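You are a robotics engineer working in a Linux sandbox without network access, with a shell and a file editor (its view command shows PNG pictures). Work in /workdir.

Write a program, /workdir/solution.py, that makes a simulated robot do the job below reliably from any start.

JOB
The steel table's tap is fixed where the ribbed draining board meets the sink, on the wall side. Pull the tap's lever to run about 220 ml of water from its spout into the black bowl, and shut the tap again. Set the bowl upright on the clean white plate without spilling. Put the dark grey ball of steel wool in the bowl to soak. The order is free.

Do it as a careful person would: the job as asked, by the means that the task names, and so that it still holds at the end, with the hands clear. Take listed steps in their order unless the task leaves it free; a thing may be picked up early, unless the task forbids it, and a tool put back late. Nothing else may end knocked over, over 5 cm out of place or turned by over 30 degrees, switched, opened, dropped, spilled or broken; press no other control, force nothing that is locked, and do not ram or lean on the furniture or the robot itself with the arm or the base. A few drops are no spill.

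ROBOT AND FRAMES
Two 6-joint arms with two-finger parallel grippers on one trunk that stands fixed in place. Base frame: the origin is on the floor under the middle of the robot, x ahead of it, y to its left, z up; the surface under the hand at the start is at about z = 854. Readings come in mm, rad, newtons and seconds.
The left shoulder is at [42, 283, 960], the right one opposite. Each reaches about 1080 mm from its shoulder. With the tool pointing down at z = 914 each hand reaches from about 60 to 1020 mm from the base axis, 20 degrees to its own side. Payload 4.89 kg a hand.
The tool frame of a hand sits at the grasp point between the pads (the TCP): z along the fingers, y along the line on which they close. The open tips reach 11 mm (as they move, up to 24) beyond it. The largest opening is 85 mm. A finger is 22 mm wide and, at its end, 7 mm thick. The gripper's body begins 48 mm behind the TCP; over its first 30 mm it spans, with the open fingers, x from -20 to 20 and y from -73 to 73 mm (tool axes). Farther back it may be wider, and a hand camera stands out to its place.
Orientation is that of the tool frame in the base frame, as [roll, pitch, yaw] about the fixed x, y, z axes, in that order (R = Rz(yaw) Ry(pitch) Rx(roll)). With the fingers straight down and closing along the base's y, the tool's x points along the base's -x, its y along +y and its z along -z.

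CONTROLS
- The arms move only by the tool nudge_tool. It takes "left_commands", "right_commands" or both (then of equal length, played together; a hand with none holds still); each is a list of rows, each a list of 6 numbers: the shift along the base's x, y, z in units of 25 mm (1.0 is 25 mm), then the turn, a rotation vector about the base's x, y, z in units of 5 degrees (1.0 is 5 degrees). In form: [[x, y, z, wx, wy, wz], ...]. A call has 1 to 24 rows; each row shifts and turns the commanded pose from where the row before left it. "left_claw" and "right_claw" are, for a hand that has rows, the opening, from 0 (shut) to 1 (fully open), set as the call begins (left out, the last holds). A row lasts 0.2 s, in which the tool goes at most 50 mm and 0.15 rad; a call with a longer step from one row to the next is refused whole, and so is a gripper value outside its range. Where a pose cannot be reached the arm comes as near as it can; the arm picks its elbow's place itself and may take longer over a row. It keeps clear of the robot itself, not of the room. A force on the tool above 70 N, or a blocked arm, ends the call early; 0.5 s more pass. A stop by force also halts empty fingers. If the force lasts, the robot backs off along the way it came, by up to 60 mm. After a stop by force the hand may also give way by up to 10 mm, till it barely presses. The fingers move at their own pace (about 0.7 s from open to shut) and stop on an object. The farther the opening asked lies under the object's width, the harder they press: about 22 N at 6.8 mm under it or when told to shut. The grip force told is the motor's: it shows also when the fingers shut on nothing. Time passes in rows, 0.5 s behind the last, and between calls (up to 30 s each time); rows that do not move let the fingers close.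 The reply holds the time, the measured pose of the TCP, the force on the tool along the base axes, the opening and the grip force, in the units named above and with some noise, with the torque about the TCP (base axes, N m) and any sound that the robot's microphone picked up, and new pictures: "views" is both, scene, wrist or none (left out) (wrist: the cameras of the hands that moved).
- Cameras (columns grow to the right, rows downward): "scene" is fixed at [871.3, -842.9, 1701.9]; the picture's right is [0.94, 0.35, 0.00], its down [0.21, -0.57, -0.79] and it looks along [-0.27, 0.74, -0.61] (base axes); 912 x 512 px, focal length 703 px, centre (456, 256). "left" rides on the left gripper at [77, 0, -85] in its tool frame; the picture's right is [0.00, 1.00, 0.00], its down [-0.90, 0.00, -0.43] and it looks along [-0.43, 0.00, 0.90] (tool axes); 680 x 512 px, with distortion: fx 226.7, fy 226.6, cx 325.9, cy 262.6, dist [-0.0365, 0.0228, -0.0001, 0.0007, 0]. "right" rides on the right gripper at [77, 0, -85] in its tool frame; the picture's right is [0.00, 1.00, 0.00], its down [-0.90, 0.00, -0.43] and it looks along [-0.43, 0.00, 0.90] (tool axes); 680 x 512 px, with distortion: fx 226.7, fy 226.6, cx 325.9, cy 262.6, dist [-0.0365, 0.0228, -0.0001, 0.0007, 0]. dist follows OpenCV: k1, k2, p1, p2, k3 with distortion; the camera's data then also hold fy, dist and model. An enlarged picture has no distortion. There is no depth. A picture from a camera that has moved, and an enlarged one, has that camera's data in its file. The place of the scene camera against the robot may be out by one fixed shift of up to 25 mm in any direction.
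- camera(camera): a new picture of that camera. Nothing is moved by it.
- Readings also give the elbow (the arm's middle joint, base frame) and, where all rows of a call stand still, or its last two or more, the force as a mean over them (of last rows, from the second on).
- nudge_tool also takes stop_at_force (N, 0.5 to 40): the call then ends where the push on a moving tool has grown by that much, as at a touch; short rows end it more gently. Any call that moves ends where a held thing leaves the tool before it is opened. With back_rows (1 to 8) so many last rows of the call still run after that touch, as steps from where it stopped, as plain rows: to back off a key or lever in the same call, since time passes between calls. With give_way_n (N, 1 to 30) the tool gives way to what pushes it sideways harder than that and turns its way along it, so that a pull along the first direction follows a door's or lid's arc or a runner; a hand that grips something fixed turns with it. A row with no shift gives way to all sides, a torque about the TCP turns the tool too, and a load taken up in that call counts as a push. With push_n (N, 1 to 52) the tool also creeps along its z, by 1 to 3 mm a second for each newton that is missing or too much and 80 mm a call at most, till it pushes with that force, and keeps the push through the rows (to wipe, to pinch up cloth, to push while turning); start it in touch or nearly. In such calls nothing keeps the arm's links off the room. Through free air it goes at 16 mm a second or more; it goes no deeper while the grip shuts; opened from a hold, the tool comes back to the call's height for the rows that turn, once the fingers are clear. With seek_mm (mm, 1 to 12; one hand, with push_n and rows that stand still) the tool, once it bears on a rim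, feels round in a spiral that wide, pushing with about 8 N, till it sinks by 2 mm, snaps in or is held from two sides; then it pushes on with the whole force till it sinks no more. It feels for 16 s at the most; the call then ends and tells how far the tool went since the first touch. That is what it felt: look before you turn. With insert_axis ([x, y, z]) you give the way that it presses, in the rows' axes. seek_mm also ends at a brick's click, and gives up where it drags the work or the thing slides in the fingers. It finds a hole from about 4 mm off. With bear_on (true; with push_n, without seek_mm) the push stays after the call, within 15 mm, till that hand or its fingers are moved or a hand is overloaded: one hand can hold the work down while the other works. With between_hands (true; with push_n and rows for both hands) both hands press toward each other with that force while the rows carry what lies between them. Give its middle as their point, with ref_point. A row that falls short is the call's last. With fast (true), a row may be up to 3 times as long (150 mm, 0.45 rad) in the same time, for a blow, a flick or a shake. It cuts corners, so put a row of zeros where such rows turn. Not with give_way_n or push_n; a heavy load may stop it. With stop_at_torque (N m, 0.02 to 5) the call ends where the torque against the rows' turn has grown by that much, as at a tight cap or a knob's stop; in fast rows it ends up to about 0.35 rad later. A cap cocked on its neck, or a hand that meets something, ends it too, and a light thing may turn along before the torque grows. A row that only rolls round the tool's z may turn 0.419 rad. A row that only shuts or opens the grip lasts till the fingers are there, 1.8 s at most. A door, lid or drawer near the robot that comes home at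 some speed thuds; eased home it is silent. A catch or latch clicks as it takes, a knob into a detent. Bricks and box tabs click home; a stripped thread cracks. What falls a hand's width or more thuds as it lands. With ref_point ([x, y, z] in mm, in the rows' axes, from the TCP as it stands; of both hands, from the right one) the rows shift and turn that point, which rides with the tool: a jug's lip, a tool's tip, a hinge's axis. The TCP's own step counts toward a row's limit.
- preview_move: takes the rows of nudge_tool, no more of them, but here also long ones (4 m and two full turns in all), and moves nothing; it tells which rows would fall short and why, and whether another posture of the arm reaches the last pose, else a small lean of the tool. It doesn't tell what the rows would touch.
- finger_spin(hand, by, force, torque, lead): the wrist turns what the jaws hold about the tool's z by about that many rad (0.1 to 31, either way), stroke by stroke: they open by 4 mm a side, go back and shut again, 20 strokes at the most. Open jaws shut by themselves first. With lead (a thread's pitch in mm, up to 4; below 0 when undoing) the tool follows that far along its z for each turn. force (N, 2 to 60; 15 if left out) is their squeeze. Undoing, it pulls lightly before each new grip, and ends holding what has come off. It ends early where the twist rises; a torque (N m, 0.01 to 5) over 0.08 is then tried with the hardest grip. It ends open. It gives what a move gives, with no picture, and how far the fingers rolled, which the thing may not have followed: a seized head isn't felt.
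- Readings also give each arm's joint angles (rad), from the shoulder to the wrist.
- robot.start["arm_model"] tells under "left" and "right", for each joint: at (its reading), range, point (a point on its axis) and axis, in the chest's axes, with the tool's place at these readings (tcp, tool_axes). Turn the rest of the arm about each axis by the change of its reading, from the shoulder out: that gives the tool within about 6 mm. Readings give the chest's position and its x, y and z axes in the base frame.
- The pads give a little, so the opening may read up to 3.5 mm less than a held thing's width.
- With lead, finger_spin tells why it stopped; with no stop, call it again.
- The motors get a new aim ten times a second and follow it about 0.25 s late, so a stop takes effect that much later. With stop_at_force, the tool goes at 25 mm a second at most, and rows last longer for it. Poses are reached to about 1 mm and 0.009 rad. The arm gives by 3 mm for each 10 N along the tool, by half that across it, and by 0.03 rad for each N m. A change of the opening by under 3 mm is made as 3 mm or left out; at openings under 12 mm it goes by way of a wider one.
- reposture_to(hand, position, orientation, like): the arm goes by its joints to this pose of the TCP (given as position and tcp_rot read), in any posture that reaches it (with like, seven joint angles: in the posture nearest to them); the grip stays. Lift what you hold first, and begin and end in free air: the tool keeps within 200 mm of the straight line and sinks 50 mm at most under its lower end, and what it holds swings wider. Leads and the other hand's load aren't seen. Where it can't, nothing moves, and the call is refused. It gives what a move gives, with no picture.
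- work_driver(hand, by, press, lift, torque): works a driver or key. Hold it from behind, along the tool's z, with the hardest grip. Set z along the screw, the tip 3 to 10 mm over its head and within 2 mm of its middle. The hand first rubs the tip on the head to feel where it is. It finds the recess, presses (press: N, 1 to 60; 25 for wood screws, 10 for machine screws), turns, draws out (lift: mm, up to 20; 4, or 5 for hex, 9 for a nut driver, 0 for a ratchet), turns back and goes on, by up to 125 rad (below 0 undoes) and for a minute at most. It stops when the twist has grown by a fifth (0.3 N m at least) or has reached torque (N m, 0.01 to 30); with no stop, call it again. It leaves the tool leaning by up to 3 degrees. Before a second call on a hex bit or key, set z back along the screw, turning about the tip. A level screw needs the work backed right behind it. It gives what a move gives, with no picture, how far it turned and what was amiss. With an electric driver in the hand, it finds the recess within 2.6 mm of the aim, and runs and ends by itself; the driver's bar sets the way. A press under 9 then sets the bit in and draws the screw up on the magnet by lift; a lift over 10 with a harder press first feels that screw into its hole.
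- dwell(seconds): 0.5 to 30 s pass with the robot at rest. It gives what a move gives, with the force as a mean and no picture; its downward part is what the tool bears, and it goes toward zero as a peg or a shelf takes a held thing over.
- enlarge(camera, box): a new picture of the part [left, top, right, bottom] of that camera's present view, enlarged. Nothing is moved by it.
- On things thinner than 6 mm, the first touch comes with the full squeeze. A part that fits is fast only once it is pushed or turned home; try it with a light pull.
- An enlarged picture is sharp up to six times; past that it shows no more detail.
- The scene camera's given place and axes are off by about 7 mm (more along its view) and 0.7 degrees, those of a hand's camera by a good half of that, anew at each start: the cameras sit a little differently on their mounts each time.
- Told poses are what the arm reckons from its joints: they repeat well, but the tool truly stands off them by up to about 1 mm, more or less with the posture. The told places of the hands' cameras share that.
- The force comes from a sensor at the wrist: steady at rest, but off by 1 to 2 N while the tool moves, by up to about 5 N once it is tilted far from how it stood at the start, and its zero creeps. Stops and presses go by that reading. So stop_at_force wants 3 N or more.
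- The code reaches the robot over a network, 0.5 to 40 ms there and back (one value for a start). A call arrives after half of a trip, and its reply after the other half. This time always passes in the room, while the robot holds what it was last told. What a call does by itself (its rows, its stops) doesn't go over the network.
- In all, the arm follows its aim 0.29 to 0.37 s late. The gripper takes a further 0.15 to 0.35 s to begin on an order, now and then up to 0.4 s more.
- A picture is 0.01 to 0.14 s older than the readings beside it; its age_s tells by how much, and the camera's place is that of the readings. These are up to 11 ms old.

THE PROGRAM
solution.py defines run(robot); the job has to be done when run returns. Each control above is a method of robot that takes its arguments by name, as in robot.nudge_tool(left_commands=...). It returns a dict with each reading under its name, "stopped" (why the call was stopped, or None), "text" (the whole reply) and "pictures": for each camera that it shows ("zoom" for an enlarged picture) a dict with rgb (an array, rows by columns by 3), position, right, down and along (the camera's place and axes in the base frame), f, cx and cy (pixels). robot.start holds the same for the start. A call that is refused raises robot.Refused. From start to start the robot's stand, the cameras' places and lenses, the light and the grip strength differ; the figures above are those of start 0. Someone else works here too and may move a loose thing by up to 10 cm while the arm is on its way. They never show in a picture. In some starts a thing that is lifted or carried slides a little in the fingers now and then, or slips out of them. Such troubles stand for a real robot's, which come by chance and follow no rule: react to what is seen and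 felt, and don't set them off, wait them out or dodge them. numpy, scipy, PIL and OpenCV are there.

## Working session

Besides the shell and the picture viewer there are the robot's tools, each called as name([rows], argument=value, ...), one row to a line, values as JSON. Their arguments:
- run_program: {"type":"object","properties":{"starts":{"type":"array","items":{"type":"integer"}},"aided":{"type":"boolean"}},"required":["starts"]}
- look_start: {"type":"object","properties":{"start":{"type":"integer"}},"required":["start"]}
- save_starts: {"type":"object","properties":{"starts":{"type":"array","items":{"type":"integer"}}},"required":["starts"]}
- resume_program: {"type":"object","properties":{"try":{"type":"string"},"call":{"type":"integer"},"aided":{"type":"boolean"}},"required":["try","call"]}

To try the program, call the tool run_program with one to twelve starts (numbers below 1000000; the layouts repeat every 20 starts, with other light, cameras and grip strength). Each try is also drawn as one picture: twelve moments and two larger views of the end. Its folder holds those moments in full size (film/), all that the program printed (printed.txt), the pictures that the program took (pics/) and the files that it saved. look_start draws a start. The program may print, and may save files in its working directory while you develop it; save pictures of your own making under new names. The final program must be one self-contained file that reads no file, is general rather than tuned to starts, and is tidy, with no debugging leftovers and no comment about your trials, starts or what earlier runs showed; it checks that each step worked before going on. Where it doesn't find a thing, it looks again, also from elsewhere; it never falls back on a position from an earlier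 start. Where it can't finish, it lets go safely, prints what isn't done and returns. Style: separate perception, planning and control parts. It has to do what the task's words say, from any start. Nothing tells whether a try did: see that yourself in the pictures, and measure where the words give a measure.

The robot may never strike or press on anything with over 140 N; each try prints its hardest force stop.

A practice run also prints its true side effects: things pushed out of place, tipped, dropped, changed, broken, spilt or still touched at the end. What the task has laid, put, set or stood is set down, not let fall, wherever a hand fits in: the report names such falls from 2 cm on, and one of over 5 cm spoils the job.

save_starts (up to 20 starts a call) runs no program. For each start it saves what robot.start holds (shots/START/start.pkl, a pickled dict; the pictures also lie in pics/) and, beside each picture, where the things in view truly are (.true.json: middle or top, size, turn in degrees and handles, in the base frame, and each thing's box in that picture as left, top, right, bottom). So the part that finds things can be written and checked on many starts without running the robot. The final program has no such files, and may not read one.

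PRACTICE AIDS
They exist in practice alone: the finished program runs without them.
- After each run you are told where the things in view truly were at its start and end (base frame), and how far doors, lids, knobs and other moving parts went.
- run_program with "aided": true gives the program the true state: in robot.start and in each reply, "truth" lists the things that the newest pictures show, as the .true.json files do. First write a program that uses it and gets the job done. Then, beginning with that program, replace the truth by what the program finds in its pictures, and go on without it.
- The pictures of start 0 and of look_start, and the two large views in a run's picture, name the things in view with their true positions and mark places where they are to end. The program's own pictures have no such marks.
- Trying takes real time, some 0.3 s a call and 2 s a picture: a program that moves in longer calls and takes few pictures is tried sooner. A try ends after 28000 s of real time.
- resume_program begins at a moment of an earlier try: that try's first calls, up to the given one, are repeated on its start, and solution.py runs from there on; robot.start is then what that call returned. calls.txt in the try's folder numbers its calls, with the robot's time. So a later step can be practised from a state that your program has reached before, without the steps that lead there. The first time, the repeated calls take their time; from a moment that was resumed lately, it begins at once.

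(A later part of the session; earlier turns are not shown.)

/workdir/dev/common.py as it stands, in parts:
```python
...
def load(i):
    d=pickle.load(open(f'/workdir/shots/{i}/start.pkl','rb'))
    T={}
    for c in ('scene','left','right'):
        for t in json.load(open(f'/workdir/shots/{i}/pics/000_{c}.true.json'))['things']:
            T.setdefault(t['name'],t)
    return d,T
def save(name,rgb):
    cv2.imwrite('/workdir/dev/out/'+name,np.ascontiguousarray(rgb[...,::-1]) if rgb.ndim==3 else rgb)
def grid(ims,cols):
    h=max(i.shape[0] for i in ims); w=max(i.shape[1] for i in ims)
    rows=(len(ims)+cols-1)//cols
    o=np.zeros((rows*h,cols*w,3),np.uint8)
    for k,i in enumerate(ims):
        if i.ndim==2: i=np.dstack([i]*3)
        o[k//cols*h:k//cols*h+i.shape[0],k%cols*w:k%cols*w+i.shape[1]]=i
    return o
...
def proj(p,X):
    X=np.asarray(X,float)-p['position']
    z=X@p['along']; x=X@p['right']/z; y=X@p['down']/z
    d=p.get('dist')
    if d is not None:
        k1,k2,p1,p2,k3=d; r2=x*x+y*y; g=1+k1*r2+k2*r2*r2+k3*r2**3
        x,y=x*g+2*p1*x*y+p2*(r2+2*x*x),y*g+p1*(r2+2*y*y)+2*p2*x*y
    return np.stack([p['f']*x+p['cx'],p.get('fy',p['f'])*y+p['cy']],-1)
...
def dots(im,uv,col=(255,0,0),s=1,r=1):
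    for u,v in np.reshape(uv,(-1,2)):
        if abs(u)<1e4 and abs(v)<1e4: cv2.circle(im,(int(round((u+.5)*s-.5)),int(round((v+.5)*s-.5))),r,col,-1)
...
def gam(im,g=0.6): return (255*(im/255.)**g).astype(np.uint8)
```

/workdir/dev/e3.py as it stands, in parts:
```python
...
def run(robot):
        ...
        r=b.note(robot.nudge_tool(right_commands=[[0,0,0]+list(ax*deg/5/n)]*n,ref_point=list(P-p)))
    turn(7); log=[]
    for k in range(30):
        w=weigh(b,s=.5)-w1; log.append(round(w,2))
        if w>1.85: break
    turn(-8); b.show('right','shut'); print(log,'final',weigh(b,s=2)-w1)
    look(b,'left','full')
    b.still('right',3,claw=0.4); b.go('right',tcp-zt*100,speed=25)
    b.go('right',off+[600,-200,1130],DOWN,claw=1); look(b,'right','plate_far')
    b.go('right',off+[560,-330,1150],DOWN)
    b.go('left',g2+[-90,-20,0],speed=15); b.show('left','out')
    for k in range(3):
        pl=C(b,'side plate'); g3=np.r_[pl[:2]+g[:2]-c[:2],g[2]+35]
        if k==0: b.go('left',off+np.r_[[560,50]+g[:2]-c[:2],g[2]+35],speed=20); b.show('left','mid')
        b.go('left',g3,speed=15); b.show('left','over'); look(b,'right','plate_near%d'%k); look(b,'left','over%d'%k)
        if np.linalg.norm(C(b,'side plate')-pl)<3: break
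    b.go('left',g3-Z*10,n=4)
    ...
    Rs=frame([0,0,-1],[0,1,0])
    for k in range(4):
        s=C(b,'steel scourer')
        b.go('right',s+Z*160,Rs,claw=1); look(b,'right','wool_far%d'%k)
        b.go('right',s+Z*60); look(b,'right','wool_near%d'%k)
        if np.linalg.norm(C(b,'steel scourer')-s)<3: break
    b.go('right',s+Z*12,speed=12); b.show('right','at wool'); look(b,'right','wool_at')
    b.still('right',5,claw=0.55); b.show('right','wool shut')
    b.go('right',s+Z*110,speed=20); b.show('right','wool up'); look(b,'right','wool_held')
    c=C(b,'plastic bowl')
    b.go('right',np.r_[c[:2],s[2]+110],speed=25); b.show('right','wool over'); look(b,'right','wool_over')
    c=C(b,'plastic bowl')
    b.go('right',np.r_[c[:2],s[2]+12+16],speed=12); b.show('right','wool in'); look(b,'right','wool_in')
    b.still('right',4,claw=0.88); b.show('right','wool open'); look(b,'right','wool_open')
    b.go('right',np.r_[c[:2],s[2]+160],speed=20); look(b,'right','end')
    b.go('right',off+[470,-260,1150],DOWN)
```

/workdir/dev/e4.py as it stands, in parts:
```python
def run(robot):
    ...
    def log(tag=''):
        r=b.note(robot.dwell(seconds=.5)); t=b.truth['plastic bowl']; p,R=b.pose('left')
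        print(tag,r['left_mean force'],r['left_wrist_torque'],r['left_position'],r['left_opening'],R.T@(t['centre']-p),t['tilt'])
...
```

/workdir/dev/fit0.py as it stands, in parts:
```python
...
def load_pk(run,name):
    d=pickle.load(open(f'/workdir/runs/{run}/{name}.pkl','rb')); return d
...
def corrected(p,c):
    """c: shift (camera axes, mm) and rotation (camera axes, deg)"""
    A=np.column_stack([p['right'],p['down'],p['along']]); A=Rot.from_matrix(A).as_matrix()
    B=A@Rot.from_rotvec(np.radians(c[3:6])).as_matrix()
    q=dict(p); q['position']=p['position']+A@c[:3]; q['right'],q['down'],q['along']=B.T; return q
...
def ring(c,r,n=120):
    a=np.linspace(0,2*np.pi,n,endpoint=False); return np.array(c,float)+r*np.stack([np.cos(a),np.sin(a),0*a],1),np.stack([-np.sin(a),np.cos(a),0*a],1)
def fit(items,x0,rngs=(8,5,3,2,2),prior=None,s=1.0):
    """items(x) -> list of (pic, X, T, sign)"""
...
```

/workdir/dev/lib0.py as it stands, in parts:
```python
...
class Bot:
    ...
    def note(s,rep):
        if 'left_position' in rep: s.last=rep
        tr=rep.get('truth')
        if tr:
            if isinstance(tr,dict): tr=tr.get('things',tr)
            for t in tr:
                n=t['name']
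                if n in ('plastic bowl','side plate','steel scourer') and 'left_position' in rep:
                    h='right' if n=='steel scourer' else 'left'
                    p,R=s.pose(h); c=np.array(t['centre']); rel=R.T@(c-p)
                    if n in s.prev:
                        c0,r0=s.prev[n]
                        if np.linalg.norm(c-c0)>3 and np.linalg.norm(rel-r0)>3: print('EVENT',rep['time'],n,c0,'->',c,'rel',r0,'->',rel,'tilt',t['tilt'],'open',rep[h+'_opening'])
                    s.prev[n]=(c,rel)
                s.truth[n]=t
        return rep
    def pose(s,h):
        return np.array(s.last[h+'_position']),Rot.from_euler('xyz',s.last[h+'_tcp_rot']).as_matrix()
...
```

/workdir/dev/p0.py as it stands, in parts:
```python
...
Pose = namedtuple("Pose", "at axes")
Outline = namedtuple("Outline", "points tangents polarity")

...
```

View /workdir/dev/out/b.png

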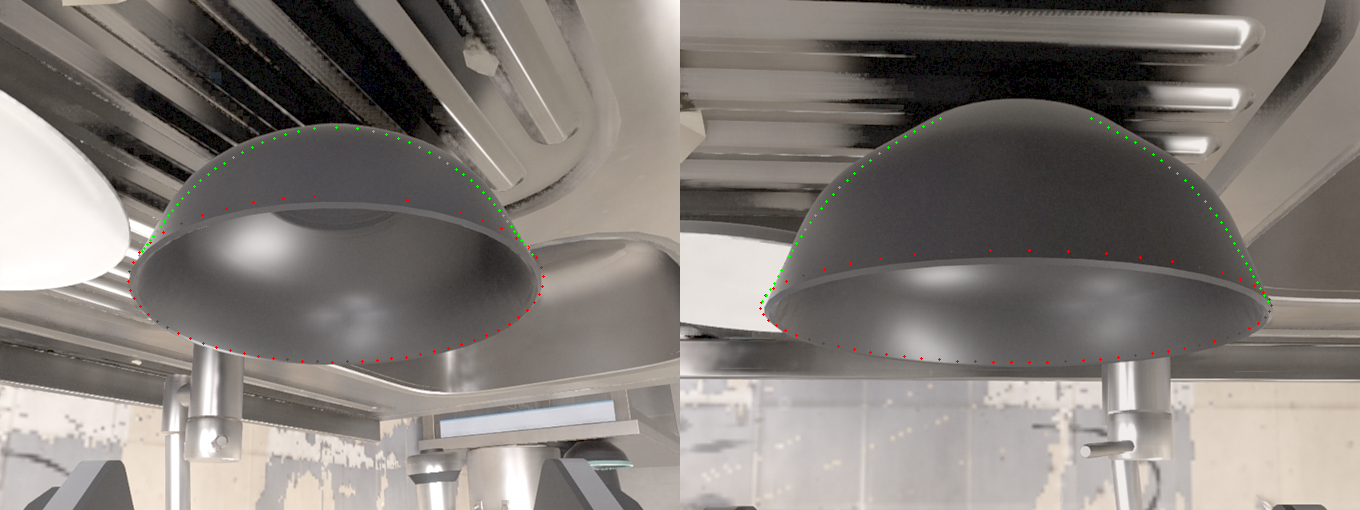

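```bash
cd /workdir/dev; cat > t4.py <<'EOF'
exec(open('t2.py').read().split("names=")[0])
B=[corrected(load_pk('009_start0','bowl%dz'%n)['pic'],c) for n in range(2)]
for p in B: p['rgb']=gam(p['rgb'],.5)
zs=np.array([858,868,880,895,915.])
def sil(p,cn,rs):
    zz=np.linspace(860,914,28); pol=np.polyfit(zs-880,rs,4); r=np.polyval(pol,zz-880); dr=np.polyval(np.polyder(pol),zz-880)
    e=p['position'][:2]-cn; rho=np.linalg.norm(e); cs=(r-dr*(zz-p['position'][2]))/rho; a0=np.arctan2(e[1],e[0])
    X=[];T=[]; ok=np.arange(28)>(7 if p is B[0] else 1)
    for s in (1,-1):
        a=a0+s*np.arccos(cs.clip(-1,1)); X.append(np.c_[cn[0]+r*np.cos(a),cn[1]+r*np.sin(a),zz][ok]); T.append(np.c_[-np.sin(a),np.cos(a),0*a][ok])
    return np.concatenate(X),np.concatenate(T)
x0=np.array([560,50,920,82.5,41,54,65,74,81.])
def items(x):
    out=[]
    for p in B:
        L=[ring([x[0],x[1],x[2]],x[3],60),sil(p,x[:2],x[4:])]
        out.append((p,np.concatenate([l[0] for l in L]),np.concatenate([l[1] for l in L]),None))
    return out
x,m=fit(items,x0,rngs=(2.5,2,1.5,1,1),prior=lambda y:(y-x0)*.05,s=1.5); print(x,m)
ims=[]
for p,X,T,_ in items(x):
    im=p['rgb'].copy(); dots(im,proj(p,X),(255,0,0),1,1); ims.append(im[60:400])
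save('b.png',np.hstack(ims))
EOF
python3 t4.py
```

```text
[560.83  50.66 919.22  82.91  39.82  53.23  65.7   74.44  81.9 ] 0.2851206860544861
```

View /workdir/dev/out/b.png

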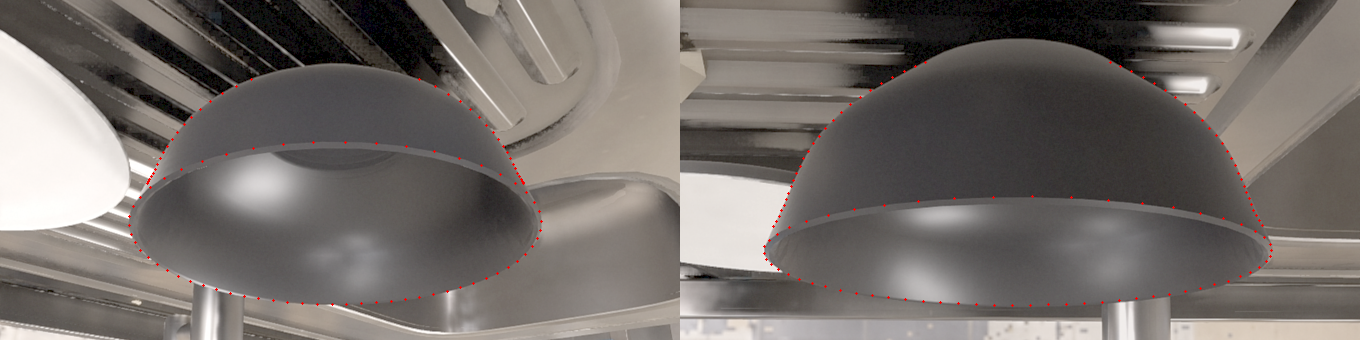

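```bash
cd /workdir/dev; cat > a_head.py <<'EOF'
"""Run 220 ml from the tap into the black bowl, set it on the plate and put the steel wool in.

The left hand carries the bowl by its rim and weighs it while the right hand works the lever.
Lengths are in mm, angles in rad, forces in N; places are in the base frame unless stated.
"""
from collections import namedtuple

import cv2
import numpy as np
from scipy.spatial.transform import Rotation
from scipy.stats import theilslopes

WANTED_ML = 220.0
BOARD_Z = 854.0
UP = np.array([0.0, 0.0, 1.0])


class Failure(Exception):
    """A step could not be done."""


# ----------------------------------------------------------------------------------------------
# Geometry
# ----------------------------------------------------------------------------------------------

class Pose(namedtuple("Pose", "at axes")):
    """A frame: its origin and its axes as columns. `a @ b` is b, given in a, seen from outside."""

    def __matmul__(self, other):
        return Pose(self.place(other.at), self.axes @ other.axes)

    def place(self, point):
        return self.at + np.asarray(point, float) @ self.axes.T

    def inverse(self):
        return Pose(-self.at @ self.axes, self.axes.T)

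    def shifted(self, shift):
        return Pose(self.at + shift, self.axes)


def unit(vector):
    vector = np.asarray(vector, float)
    return vector / (np.linalg.norm(vector, axis=-1, keepdims=True) + 1e-12)


def turn(rotation_vector):
    return Rotation.from_rotvec(rotation_vector).as_matrix()


def frame(z, y):
    """Axes with the given z, and y as near to the given one as can be."""
    z = unit(z)
    y = unit(y - z * np.dot(y, z))
    return np.column_stack([np.cross(y, z), y, z])


def heading(angle):
    """Level unit vectors at these angles from x."""
    return np.stack([np.cos(angle), np.sin(angle), np.zeros_like(angle)], axis=-1)


def level_distance(a, b):
    return float(np.linalg.norm(a[:2] - b[:2]))


def at_height(point, z):
    return np.array([point[0], point[1], z])
EOF
cat > b_shapes.py <<'EOF'


# ----------------------------------------------------------------------------------------------
# Perception: the shapes that are looked for
# ----------------------------------------------------------------------------------------------
# A shape is a function of the eye's place in the thing's own frame, one row for each trial pose.
# It gives the edges seen from there. An edge's polarity tells which side of it is the brighter:
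# +1 the right of its tangent in the picture, -1 the left, 0 either.

Edges = namedtuple("Edges", "points tangents polarity")


def joined(*parts):
    return Edges(*(np.concatenate(field, axis=1) for field in zip(*parts)))


def edges(eye, points, tangents, polarity=0):
    shape = (len(eye), np.shape(points)[-2])
    return Edges(np.broadcast_to(points, shape + (3,)), np.broadcast_to(tangents, shape + (3,)),
                 np.broadcast_to(polarity, shape))


def arc(eye, centre, radius, count, reach=np.pi, polarity=0):
    """A level circle, as far as `reach` to either side of its point nearest to the eye."""
    offset = eye - centre
    angles = np.arctan2(offset[:, 1:2], offset[:, :1]) + np.linspace(-reach, reach, count)
    outward = heading(angles)
    return edges(eye, centre + radius * outward, np.cross(UP, outward), polarity)


def rod(eye, start, end, radii, count):
    """The two flanks of a round rod."""
    start, end = np.array(start, float), np.array(end, float)
    along, steps = unit(end - start), (np.arange(count)[:, None] + 0.5) / count
    side = unit(np.cross(along, eye - start))[:, None]
    middle, radius = start + steps * (end - start), radii[0] + steps * (radii[-1] - radii[0])
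    return joined(*(edges(eye, middle + sign * radius * side, along) for sign in (1, -1)))


# The gripper, in its tool frame. The hand camera's axes are the picture's right, down and depth.
CAMERA_MOUNT = Pose(np.array([77.0, 0.0, -85.0]), frame([-0.43, 0.0, 0.903], [-0.903, 0.0, -0.43]))
FULL_OPENING = 85.0
OPEN_FINGER_EDGES = (
    ((11, 42.7, -27), (11, 42.7, 4), 1, 10),
    ((11, 48, -27), (11, 48, 4), 0, 4),
    ((11, 43, -28.6), (11, 47.5, -28.6), -1, 3),
    ((11, 43, 5.1), (11, 48, 5.1), 0, 2),
    ((-11, 42.4, -26), (-11, 42.4, 6), -1, 10),
    ((19.5, 29.8, -48.7), (19.5, 18.5, -61.5), 0, 8),
    ((17.5, 6.6, -53.6), (17.5, 13, -53.6), -1, 5),
    ((17.5, 0, -55.2), (17.5, 6.6, -53.6), -1, 4),
    ((19.5, 46.5, -43), (19.5, 37.7, -54.7), 0, 4),
)


def open_gripper_shape(eye):
    parts = []
    for start, end, polarity, count in OPEN_FINGER_EDGES:
        for side in (1, -1):
            a, b = np.multiply(start, [1, side, 1]), np.multiply(end, [1, side, 1])
            steps = (np.arange(count)[:, None] + 0.5) / count
            parts.append(edges(eye, a + steps * (b - a), unit(b - a), polarity * side))
    return joined(*parts)


def gripper_hulls(opening):
    """Corners of convex pieces that together cover the gripper at this opening."""
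    half = opening / 2
    tip = 8 + 14 * np.sqrt(max(0.0, 1 - (opening / FULL_OPENING) ** 1.5))
    pad = [(x, half + y, z) for x in (-12, 12) for y in (-1, 9) for z in (tip, tip - 38)]
    link = [(-12, half - 1, tip - 34), (14, half + 26, tip - 34), (20, 74, -72), (20, 8, -72)]
    palm = [(20, y, z) for y in (-40, 40) for z in (-50, -80)]
    return [np.multiply(hull, [1, side, 1]) for hull in (pad, link) for side in (1, -1)] + [
        np.array(palm)]


# The bowl, the plate and the wool stand on their origins.
BOWL_HEIGHT, BOWL_RADIUS, BOWL_WALL_LEAN = 65.0, 83.0, np.radians(22)
BOWL_INSIDE = np.array([(3, 34), (14, 49), (26, 62), (41, 71), (65, 80)], float)  # height, radius
PLATE_HEIGHT, PLATE_RADIUS, PLATE_FLOOR = 20.0, 99.3, 6.5
WOOL_HEIGHT, WOOL_RADIUS = 35.0, 37.0


def bowl_shape(eye):
    return arc(eye, BOWL_HEIGHT * UP, BOWL_RADIUS, 96, polarity=1)


def plate_shape(eye):
    return arc(eye, PLATE_HEIGHT * UP, PLATE_RADIUS, 96, polarity=-1)


# The tap's origin lies in the board's plane under the mixer; its x runs along the lever, z is up.
LEVER_PIVOT = np.array([-10.0, 0.0, 85.0])
LEVER_ROOT, LEVER_TIP = np.array([21.0, 0.0, 101.5]), np.array([85.0, 0.0, 106.0])
NOZZLE = np.array([8.6, -184.6, 103.0])


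def mixer_shape(eye):
    return joined(
        arc(eye, 6 * UP, 25.5, 12, reach=1.9),
        arc(eye, 6 * UP, 20.4, 8, reach=1.3),
        arc(eye, 79.5 * UP, 21.5, 8, reach=1.2),
        arc(eye, 111 * UP, 20.0, 20),
        rod(eye, 10 * UP, 106 * UP, [20.4, 21.5], 10),
        rod(eye, LEVER_ROOT, LEVER_TIP, [4.0], 16))


def spray_head_shape(eye):
    return joined(
        rod(eye, NOZZLE + 4 * UP, NOZZLE + 14 * UP, [23.5], 2),
        arc(eye, NOZZLE + 23.5 * UP, 16.5, 4, reach=1.1),
        rod(eye, (8.7, -185.2, 129), (9.2, -187.2, 208), [16.4, 12.4], 8),
        rod(eye, (9.3, -187.5, 224), (9.4, -188, 250), [14.5], 3),
        rod(eye, (9.5, -188, 256), (9.8, -189, 296), [5.5], 4))


def tap_shape(eye):
    return joined(
        mixer_shape(eye),
        spray_head_shape(eye),
        rod(eye, (-32.3, 24.4, 121), (-39.2, 16.5, 226), [9.6], 10),
        rod(eye, (-39.4, 16.2, 230), (-39.4, 16.2, 320), [13.0, 12.0], 6),
        rod(eye, (-35.2, -1.4, 243.7), (4.3, -166.5, 243.7), [5.5], 12))
EOF
python3 - <<'EOF'
import numpy as np
a=np.radians(-146.6); R=np.array([[np.cos(a),-np.sin(a),0],[np.sin(a),np.cos(a),0],[0,0,1]]); o=np.array([759.7,139.1,854])
np.set_printoptions(precision=1,suppress=True)
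H=lambda z: np.array([650.9,288.5,957])+(z-957)/148*np.array([648.3-650.9,290.9-288.5,148])
C=np.array([801.6,147.3,1097.7]); d=H(1097.7)-C; d/=np.linalg.norm(d)
for n,p in dict(pivot=[768,145,939],root=[742.3,127.5,955.9],tip=[688.8,92.4,960.5],noz=H(957),h983=H(983),h1062=H(1062),h1078=H(1078),h1104=H(1104),h1150=H(1150),a=[800.1,136.5,975],b=[801.5,146.9,1080],col=C,arm0=C+18*d,arm1=H(1097.7)-22*d,handle=[703,102,955],wall=[860,139.1,854]).items(): print(n,(np.array(p)-o)@R)
EOF
```

```text
pivot [-10.2  -0.4  85. ]
root [ 20.9   0.1 101.9]
tip [ 84.9  -0.  106.5]
noz [   8.6 -184.6  103. ]
h983 [   8.7 -185.2  129. ]
h1062 [   9.2 -187.1  208. ]
h1078 [   9.3 -187.4  224. ]
h1104 [   9.4 -188.   250. ]
h1150 [   9.7 -189.1  296. ]
a [-32.3  24.4 121. ]
b [-39.2  16.5 226. ]
col [-39.5  16.2 243.7]
arm0 [-35.3  -1.3 243.7]
arm1 [   4.3 -166.5  243.7]
handle [ 67.8  -0.2 101. ]
wall [-83.7  55.2   0. ]
```

```bash
cd /workdir/dev; python3 - <<'EOF'
s=open('b_shapes.py').read()
i=s.index("# The tap's origin")
s=s[:i]+'''# The tap's origin lies in the board's plane under the mixer, x toward the wall, y toward the sink.
LEVER_PIVOT = np.array([8.4, 5.5, 85.0])
LEVER_ROOT, LEVER_TIP = np.array([-17.5, -11.6, 101.7]), np.array([-70.9, -46.7, 106.2])
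NOZZLE, NOZZLE_RADIUS = np.array([-108.8, 149.4, 103.0]), 24.0


def mixer_shape(eye):
    return joined(
        arc(eye, 6 * UP, 25.5, 12, reach=1.9),
        arc(eye, 6 * UP, 20.4, 8, reach=1.3),
        arc(eye, 79.5 * UP, 21.5, 8, reach=1.2),
        arc(eye, 111 * UP, 20.0, 20),
        rod(eye, 10 * UP, 106 * UP, [20.4, 21.5], 10),
        rod(eye, LEVER_ROOT, LEVER_TIP, [4.0], 16))


def spray_head_shape(eye):
    return joined(
        rod(eye, NOZZLE + 4 * UP, NOZZLE + 14 * UP, [NOZZLE_RADIUS], 2),
        arc(eye, NOZZLE + 23.5 * UP, 16.5, 4, reach=1.1),
        rod(eye, (-109.3, 149.8, 129), (-110.6, 151.1, 208), [16.4, 12.4], 8),
        rod(eye, (-110.9, 151.4, 224), (-111.4, 151.8, 250), [14.5], 3),
        rod(eye, (-111.5, 151.9, 256), (-112.2, 152.5, 296), [5.5], 4))


def tap_shape(eye):
    """The mixer and the spray head, with the riser, its spring and the arm between them."""
    return joined(
        mixer_shape(eye),
        spray_head_shape(eye),
        rod(eye, (40.4, -2.6, 121), (41.8, 7.8, 226), [9.6], 10),
        rod(eye, (41.9, 8.2, 230), (41.9, 8.2, 320), [13.0, 12.0], 6),
        rod(eye, (28.8, 20.5, 243.7), (-95.2, 136.7, 243.7), [5.5], 12))
'''
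open('b_shapes.py','w').write(s)
EOF
cat > c_vision.py <<'EOF'


# ----------------------------------------------------------------------------------------------
# Perception: pictures, and shapes fitted to them
# ----------------------------------------------------------------------------------------------

Sighting = namedtuple("Sighting", "pose score")


class View:
    """A hand camera's picture, with the camera's pose and the gripper masked out."""

    def __init__(self, picture, camera, gripper=()):
        self.picture, self.camera = picture, camera
        self.grey = picture["rgb"].astype(np.float32).mean(axis=2)
        self.clear = np.ones_like(self.grey)
        for hull in gripper:
            cv2.fillConvexPoly(self.clear, cv2.convexHull(self.project(hull).astype(np.int32)), 0)
        self._slopes = {}

    def project(self, points):
        """The pixels of these points; what lies behind the camera falls outside the picture."""
        local = (points - self.camera.at) @ self.camera.axes
        depth = np.maximum(local[..., 2], 1.0)
        x = np.where(depth > 1, local[..., 0] / depth, 3).clip(-3, 3)
        y = (local[..., 1] / depth).clip(-3, 3)
        lens = self.picture
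        k1, k2, p1, p2, k3 = lens.get("dist", np.zeros(5))
        r2 = x * x + y * y
        gain = 1 + r2 * (k1 + r2 * (k2 + r2 * k3))
        u = x * gain + 2 * p1 * x * y + p2 * (r2 + 2 * x * x)
        v = y * gain + 2 * p2 * x * y + p1 * (r2 + 2 * y * y)
        return np.stack([lens["f"] * u + lens["cx"], lens.get("fy", lens["f"]) * v + lens["cy"]], -1)

    def slopes(self, blur):
        """The brightness gradient over the contrast around it, so that dim edges count too."""
        if blur not in self._slopes:
            slope = np.dstack(np.gradient(cv2.GaussianBlur(self.grey, (0, 0), blur))[::-1])
            contrast = cv2.GaussianBlur(np.linalg.norm(slope, axis=2), (0, 0), 2 * blur + 1)
            self._slopes[blur] = slope * (self.clear / (2.5 * contrast + 1 / blur))[..., None]
        return self._slopes[blur]

    def support(self, lines, blur):
        """How well the picture bears out each point of these edges; about 1 at best."""
        pixels = self.project(lines.points)
        along = unit(self.project(lines.points + 0.5 * lines.tangents) - pixels)
        slope = sample(self.slopes(blur), pixels)
        across = slope[..., 1] * along[..., 0] - slope[..., 0] * along[..., 1]
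        across = np.where(lines.polarity == 0, np.abs(across), across * lines.polarity)
        return np.maximum(across, 0) - np.abs((slope * along).sum(axis=-1))


def sample(image, pixels):
    """The image's values at these pixels, and 0 outside it."""
    return cv2.remap(image, pixels.astype(np.float32), None, cv2.INTER_LINEAR)


def edge_match(views, shape):
    """A function that scores trial poses by how well the shape's edges lie on the views' edges."""
    def match(trials, blur):
        back = np.swapaxes(trials.axes, 1, 2)
        total = 0.0
        for view in views:
            seen = shape(np.einsum("nij,nj->ni", back, view.camera.at - trials.at))
            lines = Edges(trials.at[:, None] + seen.points @ back, seen.tangents @ back,
                          seen.polarity)
            total += view.support(lines, blur).mean(axis=1)
        return total / len(views)
    return match


def refine(match, guess, spread, blurs, about=None, tries=300):
    """The best pose near the guess, by narrowing random trials from coarse blur to fine.

    `spread` tells how far the guess may be off: three shifts and three turns in the frame `about`.
    """
    about = guess if about is None else about
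    inner, random = about.inverse() @ guess, np.random.default_rng(0)

    def poses(steps):
        axes = about.axes @ turn(steps[:, 3:] * spread[3:])
        return Pose(about.place(steps[:, :3] * spread[:3]) + axes @ inner.at, axes @ inner.axes)

    middle, scatter = np.zeros(6), np.eye(6)
    for blur in np.repeat(blurs, 4).tolist():
        steps = random.multivariate_normal(middle, scatter, tries)
        merit = match(poses(steps), blur) - 0.002 * (steps ** 2).sum(axis=1)
        best = steps[np.argsort(-merit)[:tries // 10]]
        scatter = 0.2 * scatter + 0.8 * (best - middle).T @ (best - middle) / len(best)
        middle = best.mean(axis=0)
    found = poses(middle[None])
    return Sighting(Pose(found.at[0], found.axes[0]), float(match(found, blurs[-1])[0]))


def peaks(match, around, reach, step, blur, count=4):
    """The best few places, well apart, on a level grid that reaches so far around a pose."""
    x, y = (np.arange(-far, far + step, step) for far in np.broadcast_to(reach, 2))
    places = around.place(np.stack(np.meshgrid(x, y, [0.0]), axis=-1).reshape(-1, 3))
    scores = np.concatenate([
        match(Pose(batch, np.broadcast_to(around.axes, (len(batch), 3, 3))), blur)
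        for batch in np.array_split(places, 1 + len(places) // 2000)])
    found = []
    for _ in range(count):
        best = places[np.argmax(scores)]
        found.append(Pose(best, around.axes))
        scores[np.linalg.norm(places - best, axis=1) < 4 * step] = -np.inf
    return found


def best_of(sightings):
    return max(sightings, key=lambda sighting: sighting.score)


def calibrate_mount(picture):
    """The hand camera's true pose in the tool frame, from how it sees the open fingers."""
    match = edge_match([View(picture, CAMERA_MOUNT)], open_gripper_shape)
    spread = np.array([4, 4, 6, 0.004, 0.004, 0.004])
    gripper = refine(match, Pose(np.zeros(3), np.eye(3)), spread, (5, 3, 1.8, 1.2, 1.2),
                     about=CAMERA_MOUNT, tries=600)
    return Sighting(gripper.pose.inverse() @ CAMERA_MOUNT, gripper.score)
EOF
cat > lib.py <<'EOF'
import sys,time,pickle
from common import *
for f in ('a_head','b_shapes','c_vision'): exec(open('/workdir/dev/%s.py'%f).read())
def tool(rd,h): return Pose(np.array(rd[h+'_position']),Rotation.from_euler('xyz',rd[h+'_tcp_rot']).as_matrix())
_m={}
def mount(i,h):
    if (i,h) not in _m: _m[i,h]=calibrate_mount(load(i)[0]['pictures'][h]).pose
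    return _m[i,h]
def old(i,name,h):
    d=pickle.load(open(f'/workdir/runs/005_start{i}/{name}.pkl','rb')); t=tool(d['rd'],h)
    v=View(d['pic'],t@mount(i,h),[t.place(x) for x in gripper_hulls(d['rd'][h+'_opening'])]); v.truth=d['truth']; v.tool=t; v.rd=d['rd']; return v
def draw(v,shape=None,pose=None,s=1,mask=False,blur=1.2,im=None):
    if im is None: im=cv2.resize(gam(v.picture['rgb'],.7),None,fx=s,fy=s,interpolation=cv2.INTER_CUBIC)
    if mask: im[cv2.resize(v.clear,None,fx=s,fy=s)<.5,2]=160
    if shape is not None:
        e=shape(pose.inverse().place(v.camera.at)[None]); L=Edges(pose.place(e.points),e.tangents@pose.axes.T,e.polarity)
        for uv,q in zip(v.project(L.points)[0],v.support(L,blur)[0]): dots(im,uv,(0,255,0) if q>.2 else (255,0,0),s,1)
    return im
def foot(v,n):
    t=v.truth[n]; return np.array(t['centre'])-UP*t['size'][2]/2
EOF
cat > u1.py <<'EOF'
from lib import *
S=np.array([5,5,0,0,0,0.]); S3=np.array([5,5,20,0,0,0.])
for i in range(2,8):
    for name,h in (('board','right'),('bowl_far0','left'),('bowl_near0','left'),('plate_far','right'),('wool_far0','right')):
        try: v=old(i,name,h)
        except FileNotFoundError: continue
        out=f'{i} {name:11}'
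        for n,shape in (('plastic bowl',bowl_shape),('side plate',plate_shape)):
            if name=='plate_far' and n=='plastic bowl' or name=='wool_far0': continue
            f=foot(v,n); m=edge_match([v],shape); g=Pose(at_height(f,854),np.eye(3))
            c=sorted([refine(m,p,S,(2,1.2)) for p in peaks(m,g,150,5,2.5)],key=lambda s:-s.score)
            sec=max([s.score for s in c if np.linalg.norm(s.pose.at-c[0].pose.at)>10]+[0])
            z=refine(m,c[0].pose,S3,(2,1.2))
            out+=f' | {n[-5:]} {(c[0].pose.at-f)[:2].round(1)} {c[0].score:.2f} 2nd {sec:.2f} z {(z.pose.at-f).round(1)}'
        if name!='wool_far0': print(out)
save('a.png',grid([draw(old(4,n,h),mask=True) for n,h in (('board','right'),('bowl_far0','left'),('held','left'),('wool_held','right'))],2))
EOF
time python3 u1.py
```

```text
2 board       |  bowl [0.1 1.6] 0.31 2nd 0.16 z [ 0.3  2.3 -6.6] | plate [-1.  -1.6] 0.88 2nd 0.14 z [-1.5 -1.5  1.6]
2 bowl_far0   |  bowl [3.7 1.8] 0.43 2nd 0.10 z [ 5.5  1.1 -4.7] | plate [ 1.9 -0.1] 0.72 2nd 0.00 z [-1.   2.1  2.8]
2 bowl_near0  |  bowl [2. 3.] 0.36 2nd 0.06 z [ 4.2  1.6 -3.2] | plate [1.7 0.2] 0.64 2nd 0.12 z [-1.5  3.1  2.2]
2 plate_far   | plate [-1.8 -2.2] 0.84 2nd 0.12 z [-1.8 -2.2  0.3]
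3 board       |  bowl [0.8 1.7] 0.32 2nd 0.15 z [ 0.1  3.2 -6.5] | plate [-1.2 -0. ] 0.87 2nd 0.13 z [-1.4  0.1  0.7]
3 bowl_far0   |  bowl [1.7 2.1] 0.36 2nd 0.10 z [ 4.2  1.2 -6.3] | plate [-2.4  1.9] 0.81 2nd 0.10 z [-1.9  1.5 -0.6]
3 bowl_near0  |  bowl [2.1 2.9] 0.33 2nd 0.07 z [ 4.4  1.5 -4.4] | plate [-1.3  2.5] 0.74 2nd 0.08 z [ 0.1  1.3 -0.9]
3 plate_far   | plate [-2. -1.] 0.78 2nd 0.11 z [-2.3 -1.3  1. ]
4 board       |  bowl [3.9 1.5] 0.38 2nd 0.16 z [ 3.7  2.5 -4.6] | plate [ 3.1 -1.5] 0.81 2nd 0.14 z [ 1.8 -1.   4.4]
4 bowl_far0   |  bowl [3.4 1.4] 0.40 2nd 0.10 z [ 5.4  0.7 -5.6] | plate [ 1.1 -1.1] 0.65 2nd 0.00 z [-2.6  1.8  3.3]
4 bowl_near0  |  bowl [2.9 1.9] 0.35 2nd 0.05 z [ 4.6  0.7 -3.4] | plate [ 2.  -2.1] 0.57 2nd 0.13 z [-1.6  1.2  2.6]
4 plate_far   | plate [ 2.9 -1.4] 0.77 2nd 0.13 z [ 1.7 -2.3  3.6]
5 board       |  bowl [2.9 1.3] 0.33 2nd 0.16 z [ 2.8  2.4 -5.2] | plate [ 1.5 -2. ] 0.90 2nd 0.11 z [ 0.5 -1.9  2.7]
5 bowl_far0   |  bowl [4.1 2.9] 0.46 2nd 0.11 z [ 6.   2.2 -4.3] | plate [3.5 1.9] 0.72 2nd 0.00 z [0.9 3.9 2.5]
5 bowl_near0  |  bowl [2.9 3.6] 0.39 2nd 0.07 z [ 5.1  2.1 -3. ] | plate [3.4 2.1] 0.64 2nd 0.00 z [0.5 4.6 2. ]
5 plate_far   | plate [ 1.4 -1.8] 0.89 2nd 0.12 z [ 0.8 -2.6  2.2]
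6 board       |  bowl [0.3 0.5] 0.28 2nd 0.17 z [ 0.4  1.1 -7.5] | plate [ 0.2 -1.5] 0.92 2nd 0.15 z [ 0.1 -1.5  0.3]
6 bowl_far0   |  bowl [3.4 1.1] 0.38 2nd 0.10 z [ 5.5  0.2 -6. ] | plate [ 0.8 -1.3] 0.66 2nd 0.00 z [-2.3  1.2  3.1]
6 bowl_near0  |  bowl [2.3 2.7] 0.31 2nd 0.06 z [ 4.5  1.2 -4.2] | plate [ 1.  -0.4] 0.63 2nd 0.12 z [-1.2  1.4  1.6]
6 plate_far   | plate [-1.9 -2.3] 0.83 2nd 0.12 z [-1.7 -2.2 -0.4]
7 board       |  bowl [1.9 1.6] 0.32 2nd 0.16 z [ 1.2  2.7 -6.4] | plate [ 1.  -0.3] 0.86 2nd 0.14 z [ 0.3 -0.1  2.1]
7 bowl_far0   |  bowl [3.2 1.3] 0.39 2nd 0.10 z [ 5.5  0.6 -5.8] | plate [ 1.1 -0.3] 0.70 2nd 0.00 z [-1.5  1.5  2.5]
7 bowl_near0  |  bowl [3.3 2.4] 0.37 2nd 0.07 z [ 5.3  1.2 -3.8] | plate [ 2.4 -0.4] 0.64 2nd 0.00 z [0.3 1.5 1.4]
7 plate_far   | plate [-0.1 -0.2] 0.77 2nd 0.11 z [-1.1 -0.9  3.2]
real	0m26.268s
user	0m24.252s
sys	0m1.496s
```

View /workdir/dev/out/a.png

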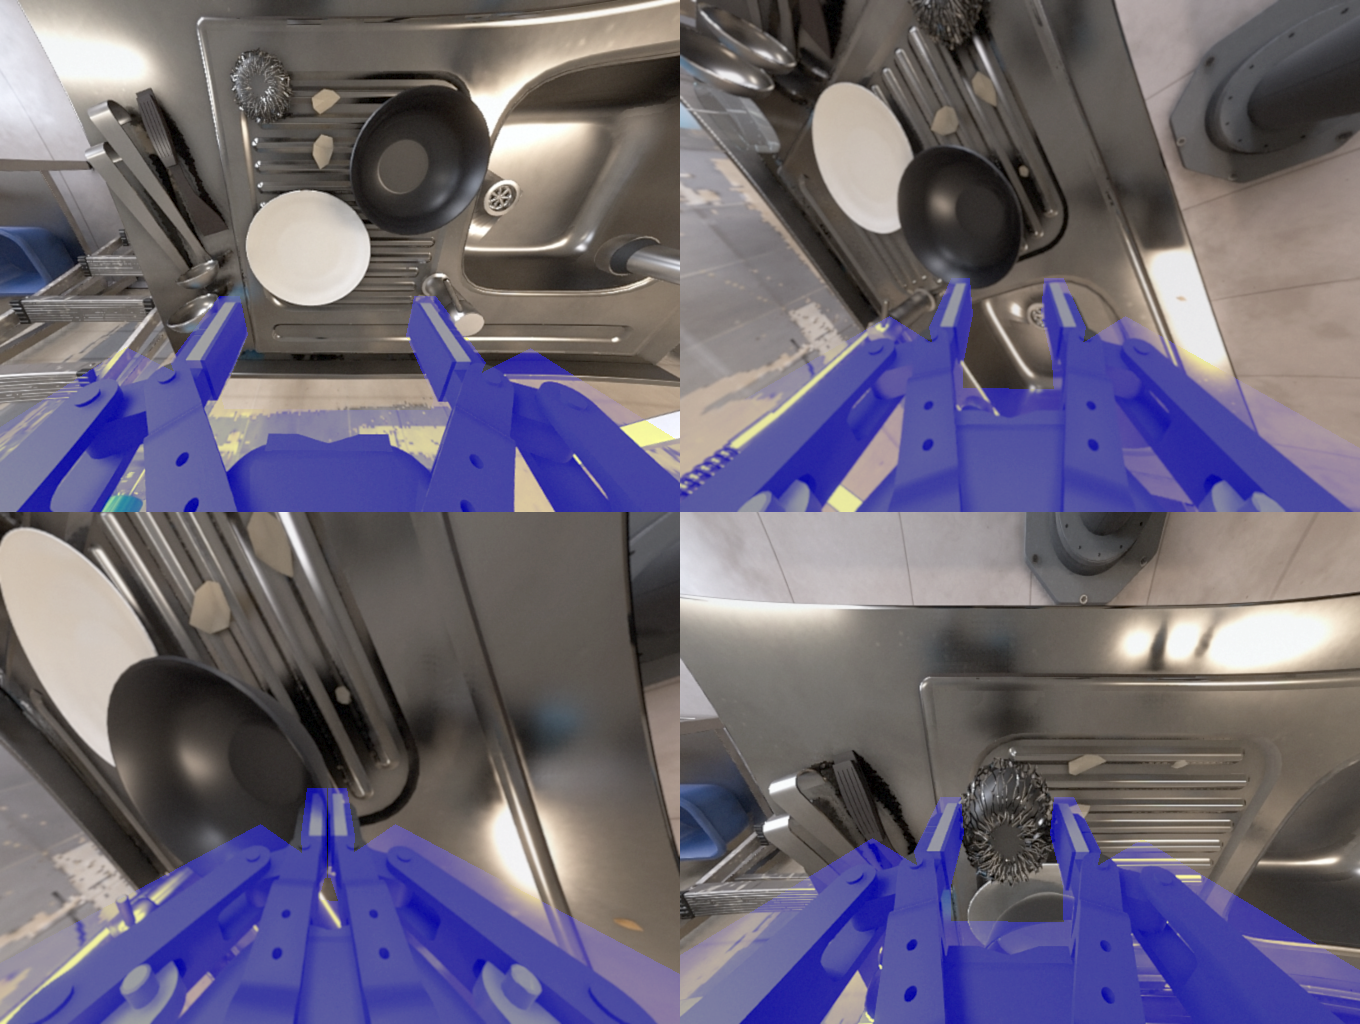

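```bash
cd /workdir/dev; cat > u2.py <<'EOF'
from lib import *
ims=[]
for name,h in (('board','right'),('bowl_near0','left'),('held','left')):
  for i in (2,3,5,6):
    v=old(i,name,h); f=foot(v,'plastic bowl'); uv=v.project(f+UP*60+83*heading(np.linspace(0,6.3,30))); c=(uv.min(0)+uv.max(0))/2; r=(uv.max(0)-uv.min(0)).max()*.56
    M=np.array([[240/r,0,240-c[0]*240/r],[0,240/r,240-c[1]*240/r]]); ims.append(cv2.warpAffine(gam(v.picture['rgb'],.55),M,(480,480),flags=cv2.INTER_CUBIC))
save('a.png',grid(ims,4))
EOF
python3 u2.py
```

```text
(no output)
```

View /workdir/dev/out/a.png

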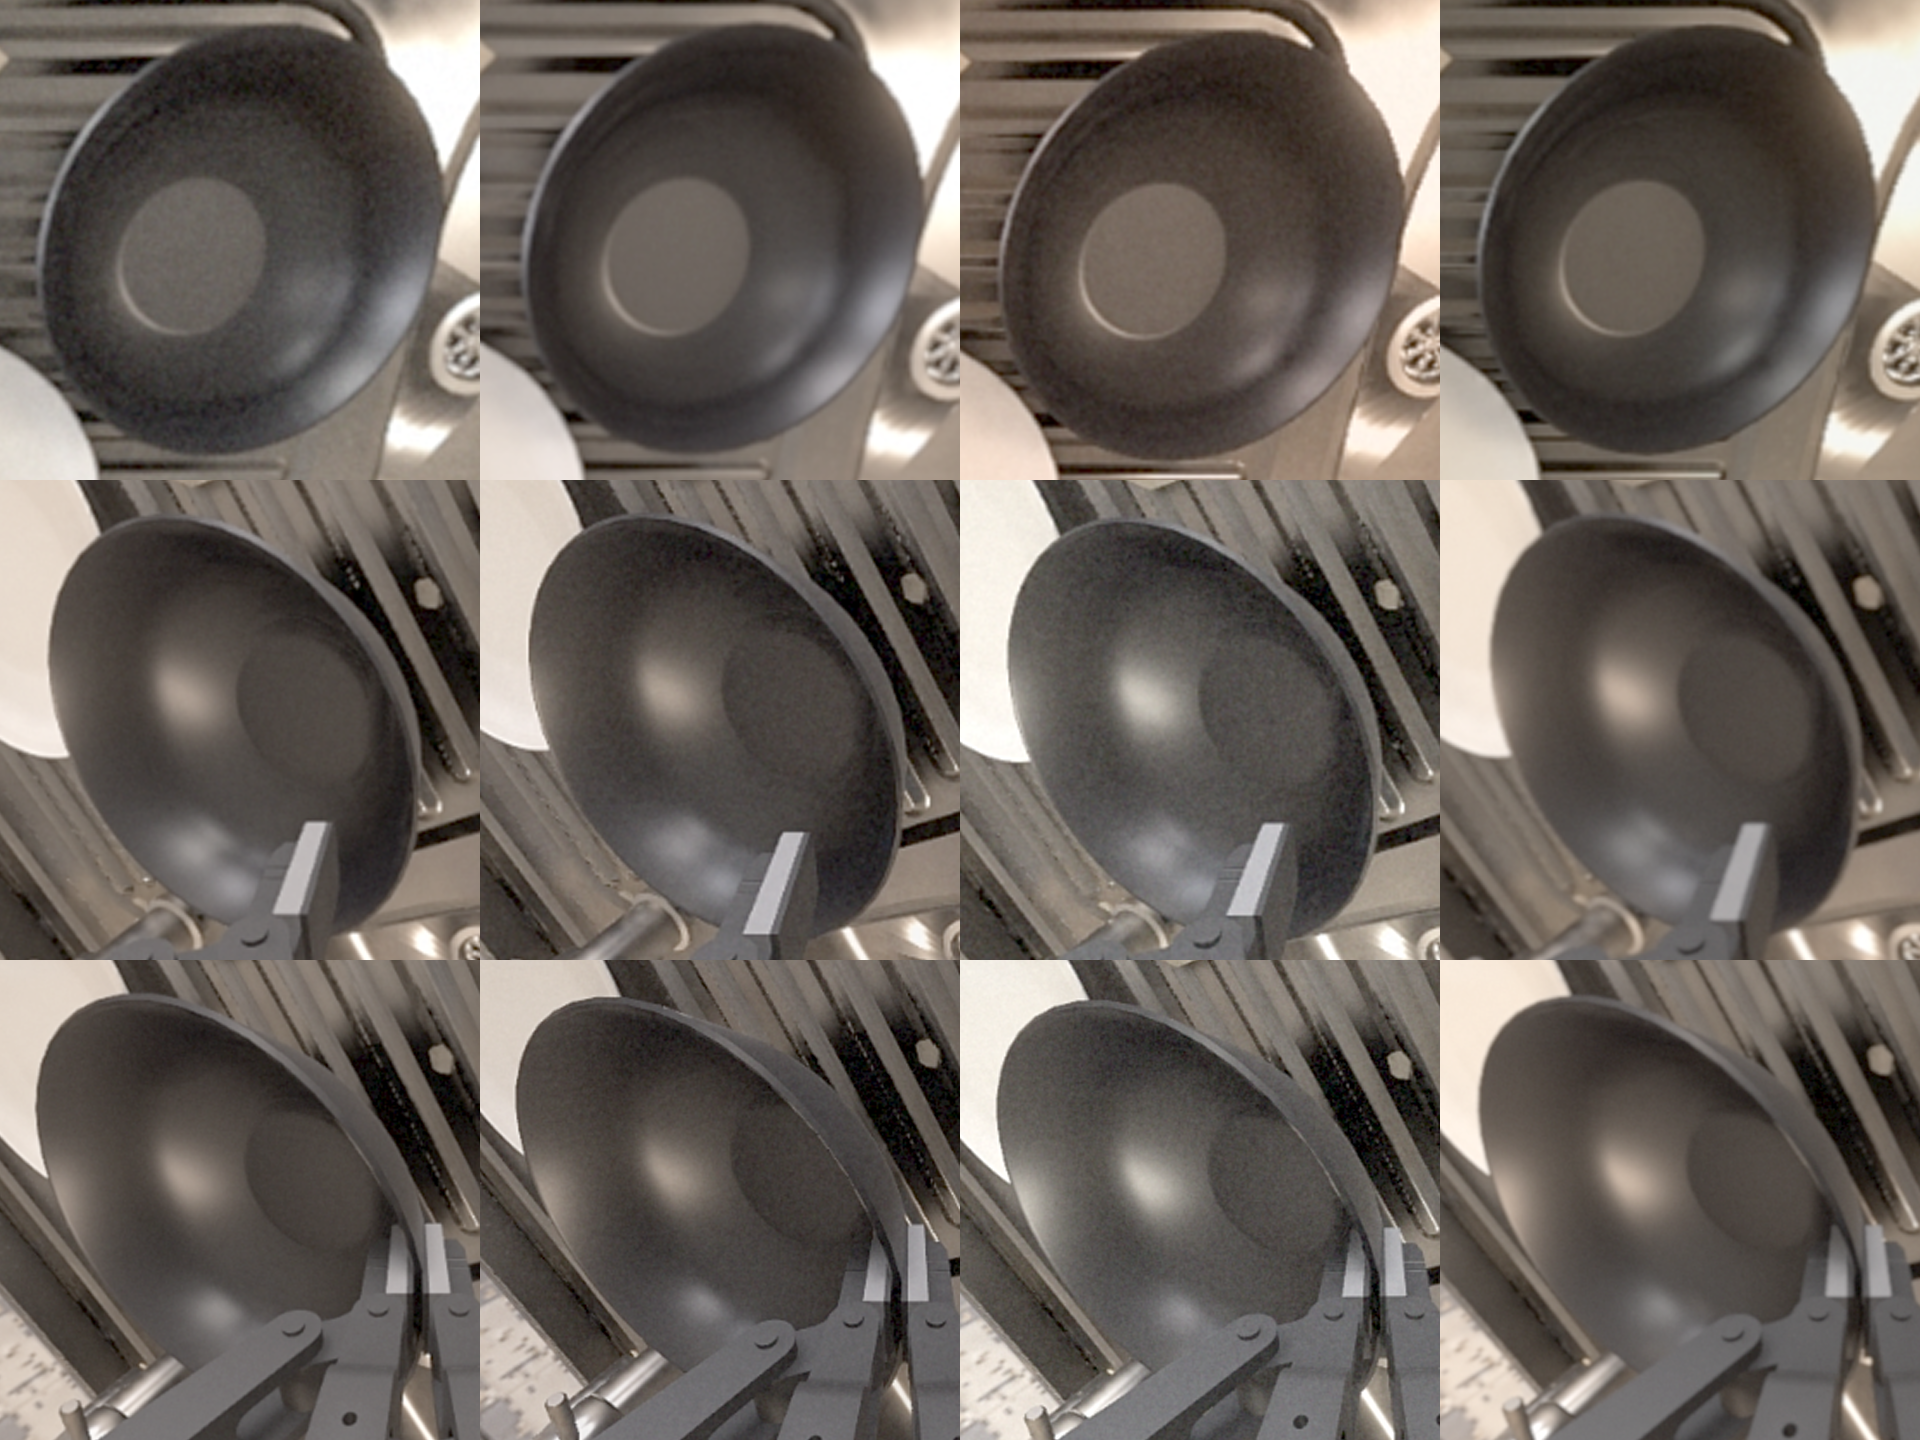

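```bash
cd /workdir/dev; cat > u3.py <<'EOF'
from lib import *
V=[old(i,n,h) for i in range(2,8) for n,h in (('board','right'),('bowl_near0','left'),('bowl_far0','left'))]
S=np.array([3,3,0,0,0,0.])
# floor disc
best=[]
for z in (2,3,4,5,6):
  for r in (33,34,35,36,37,38,39):
    sh=lambda eye: arc(eye,z*UP,r,48)
    sc=[]
    for v in V:
        if not hasattr(v,'p'): v.p=refine(edge_match([v],lambda eye: arc(eye,65*UP,83,96)),Pose(foot(v,'plastic bowl'),np.eye(3)),S,(1.5,1.0)).pose
        sc.append(edge_match([v],sh)(Pose(v.p.at[None],v.p.axes[None]),1.2)[0])
    best.append((round(np.mean(sc),3),z,r))
print(sorted(best)[-4:])
for r in (79,80,80.5,81,82,83,84):
    print(r,[round(np.mean([edge_match([v],lambda eye: arc(eye,65*UP,r,48,reach=re,polarity=po))(Pose(v.p.at[None],v.p.axes[None]),1.0)[0] for v in V]),2) for re,po in ((1.2,1),(1.2,-1),(np.pi,0))])
print(np.array([v.p.at-foot(v,'plastic bowl') for v in V])[:,:2].T)
EOF
time python3 u3.py
```

```text
[(np.float64(0.326), 3, 36), (np.float64(0.327), 3, 37), (np.float64(0.332), 2, 36), (np.float64(0.334), 2, 37)]
79 [np.float64(0.13), np.float64(-0.02), np.float64(0.25)]
80 [np.float64(0.2), np.float64(-0.03), np.float64(0.29)]
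80.5 [np.float64(0.24), np.float64(-0.03), np.float64(0.32)]
81 [np.float64(0.29), np.float64(-0.03), np.float64(0.34)]
82 [np.float64(0.41), np.float64(-0.02), np.float64(0.37)]
83 [np.float64(0.44), np.float64(-0.03), np.float64(0.34)]
84 [np.float64(0.24), np.float64(-0.05), np.float64(0.21)]
[[-0.28  2.    3.27 -0.66  1.73 -2.34  3.38  2.62  3.2   1.77  3.11  3.82 -2.08  1.9   3.21  0.69  2.81  2.95]
 [-2.66  3.12  1.88  2.78  3.15  2.26  1.81  2.32  1.42  1.93  3.58  3.13  1.03  3.17  0.91  2.37  2.87  1.27]]
real	0m8.548s
user	0m8.108s
sys	0m0.562s
```

```bash
cd /workdir/dev; cat > u3.py <<'EOF'
from lib import *
V=[old(i,n,h) for n,h in (('board','right'),('bowl_far0','left'),('bowl_near0','left')) for i in range(2,8)]
S=np.array([4,4,0,0,0,0.])
def mk(ro,ri,ni,nf,no=72):
    def sh(eye):
        L=[arc(eye,65*UP,ro,no)]
        if ni: L.append(arc(eye,65*UP,ri,ni,reach=1.5,polarity=1))
        if nf: L.append(arc(eye,3*UP,36.5,nf))
        return joined(*L)
    return sh
for a in ((83,80,0,0),(83,80,24,0),(83,80,24,32),(83,80,0,32),(82.5,79.8,24,32),(83.3,80.3,32,32)):
    sh=mk(*a); E=[];sc=[]
    for v in V:
        s=refine(edge_match([v],sh),Pose(foot(v,'plastic bowl')+[3,-3,0],np.eye(3)),S,(2,1.2,1.0)); E.append((s.pose.at-foot(v,'plastic bowl'))[:2]); sc.append(s.score)
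    E=np.array(E).reshape(3,6,2); print(a,'mean',E.mean(1).ravel(),'std',E.std(1).ravel(),np.reshape(sc,(3,6)).mean(1))
EOF
time python3 u3.py
```

```text
(83, 80, 0, 0) mean [1.16 1.61 2.91 1.93 2.37 3.04] std [1.48 0.29 0.83 0.6  0.54 0.39] [0.33 0.37 0.34]
(83, 80, 24, 0) mean [1.04 0.58 1.47 2.11 0.44 2.91] std [2.08 0.99 1.7  0.45 1.29 0.53] [0.3  0.37 0.33]
(83, 80, 24, 32) mean [ 1.66 -2.15  1.39  1.95  2.    3.09] std [1.15 0.82 1.59 0.51 0.46 0.52] [0.43 0.35 0.29]
(83, 80, 0, 32) mean [ 1.7  -2.36  2.28  1.64  2.56  2.51] std [1.17 0.91 1.96 0.56 0.6  0.64] [0.43 0.34 0.33]
(82.5, 79.8, 24, 32) mean [ 1.19 -2.19  1.46  1.6   0.63  2.11] std [1.24 0.77 1.73 0.4  0.59 0.83] [0.44 0.38 0.33]
(83.3, 80.3, 32, 32) mean [ 1.86 -1.97 -0.06  1.51  0.49  2.72] std [1.21 0.8  0.84 0.61 0.97 0.8 ] [0.41 0.38 0.29]
real	0m16.509s
user	0m16.054s
sys	0m0.514s
```

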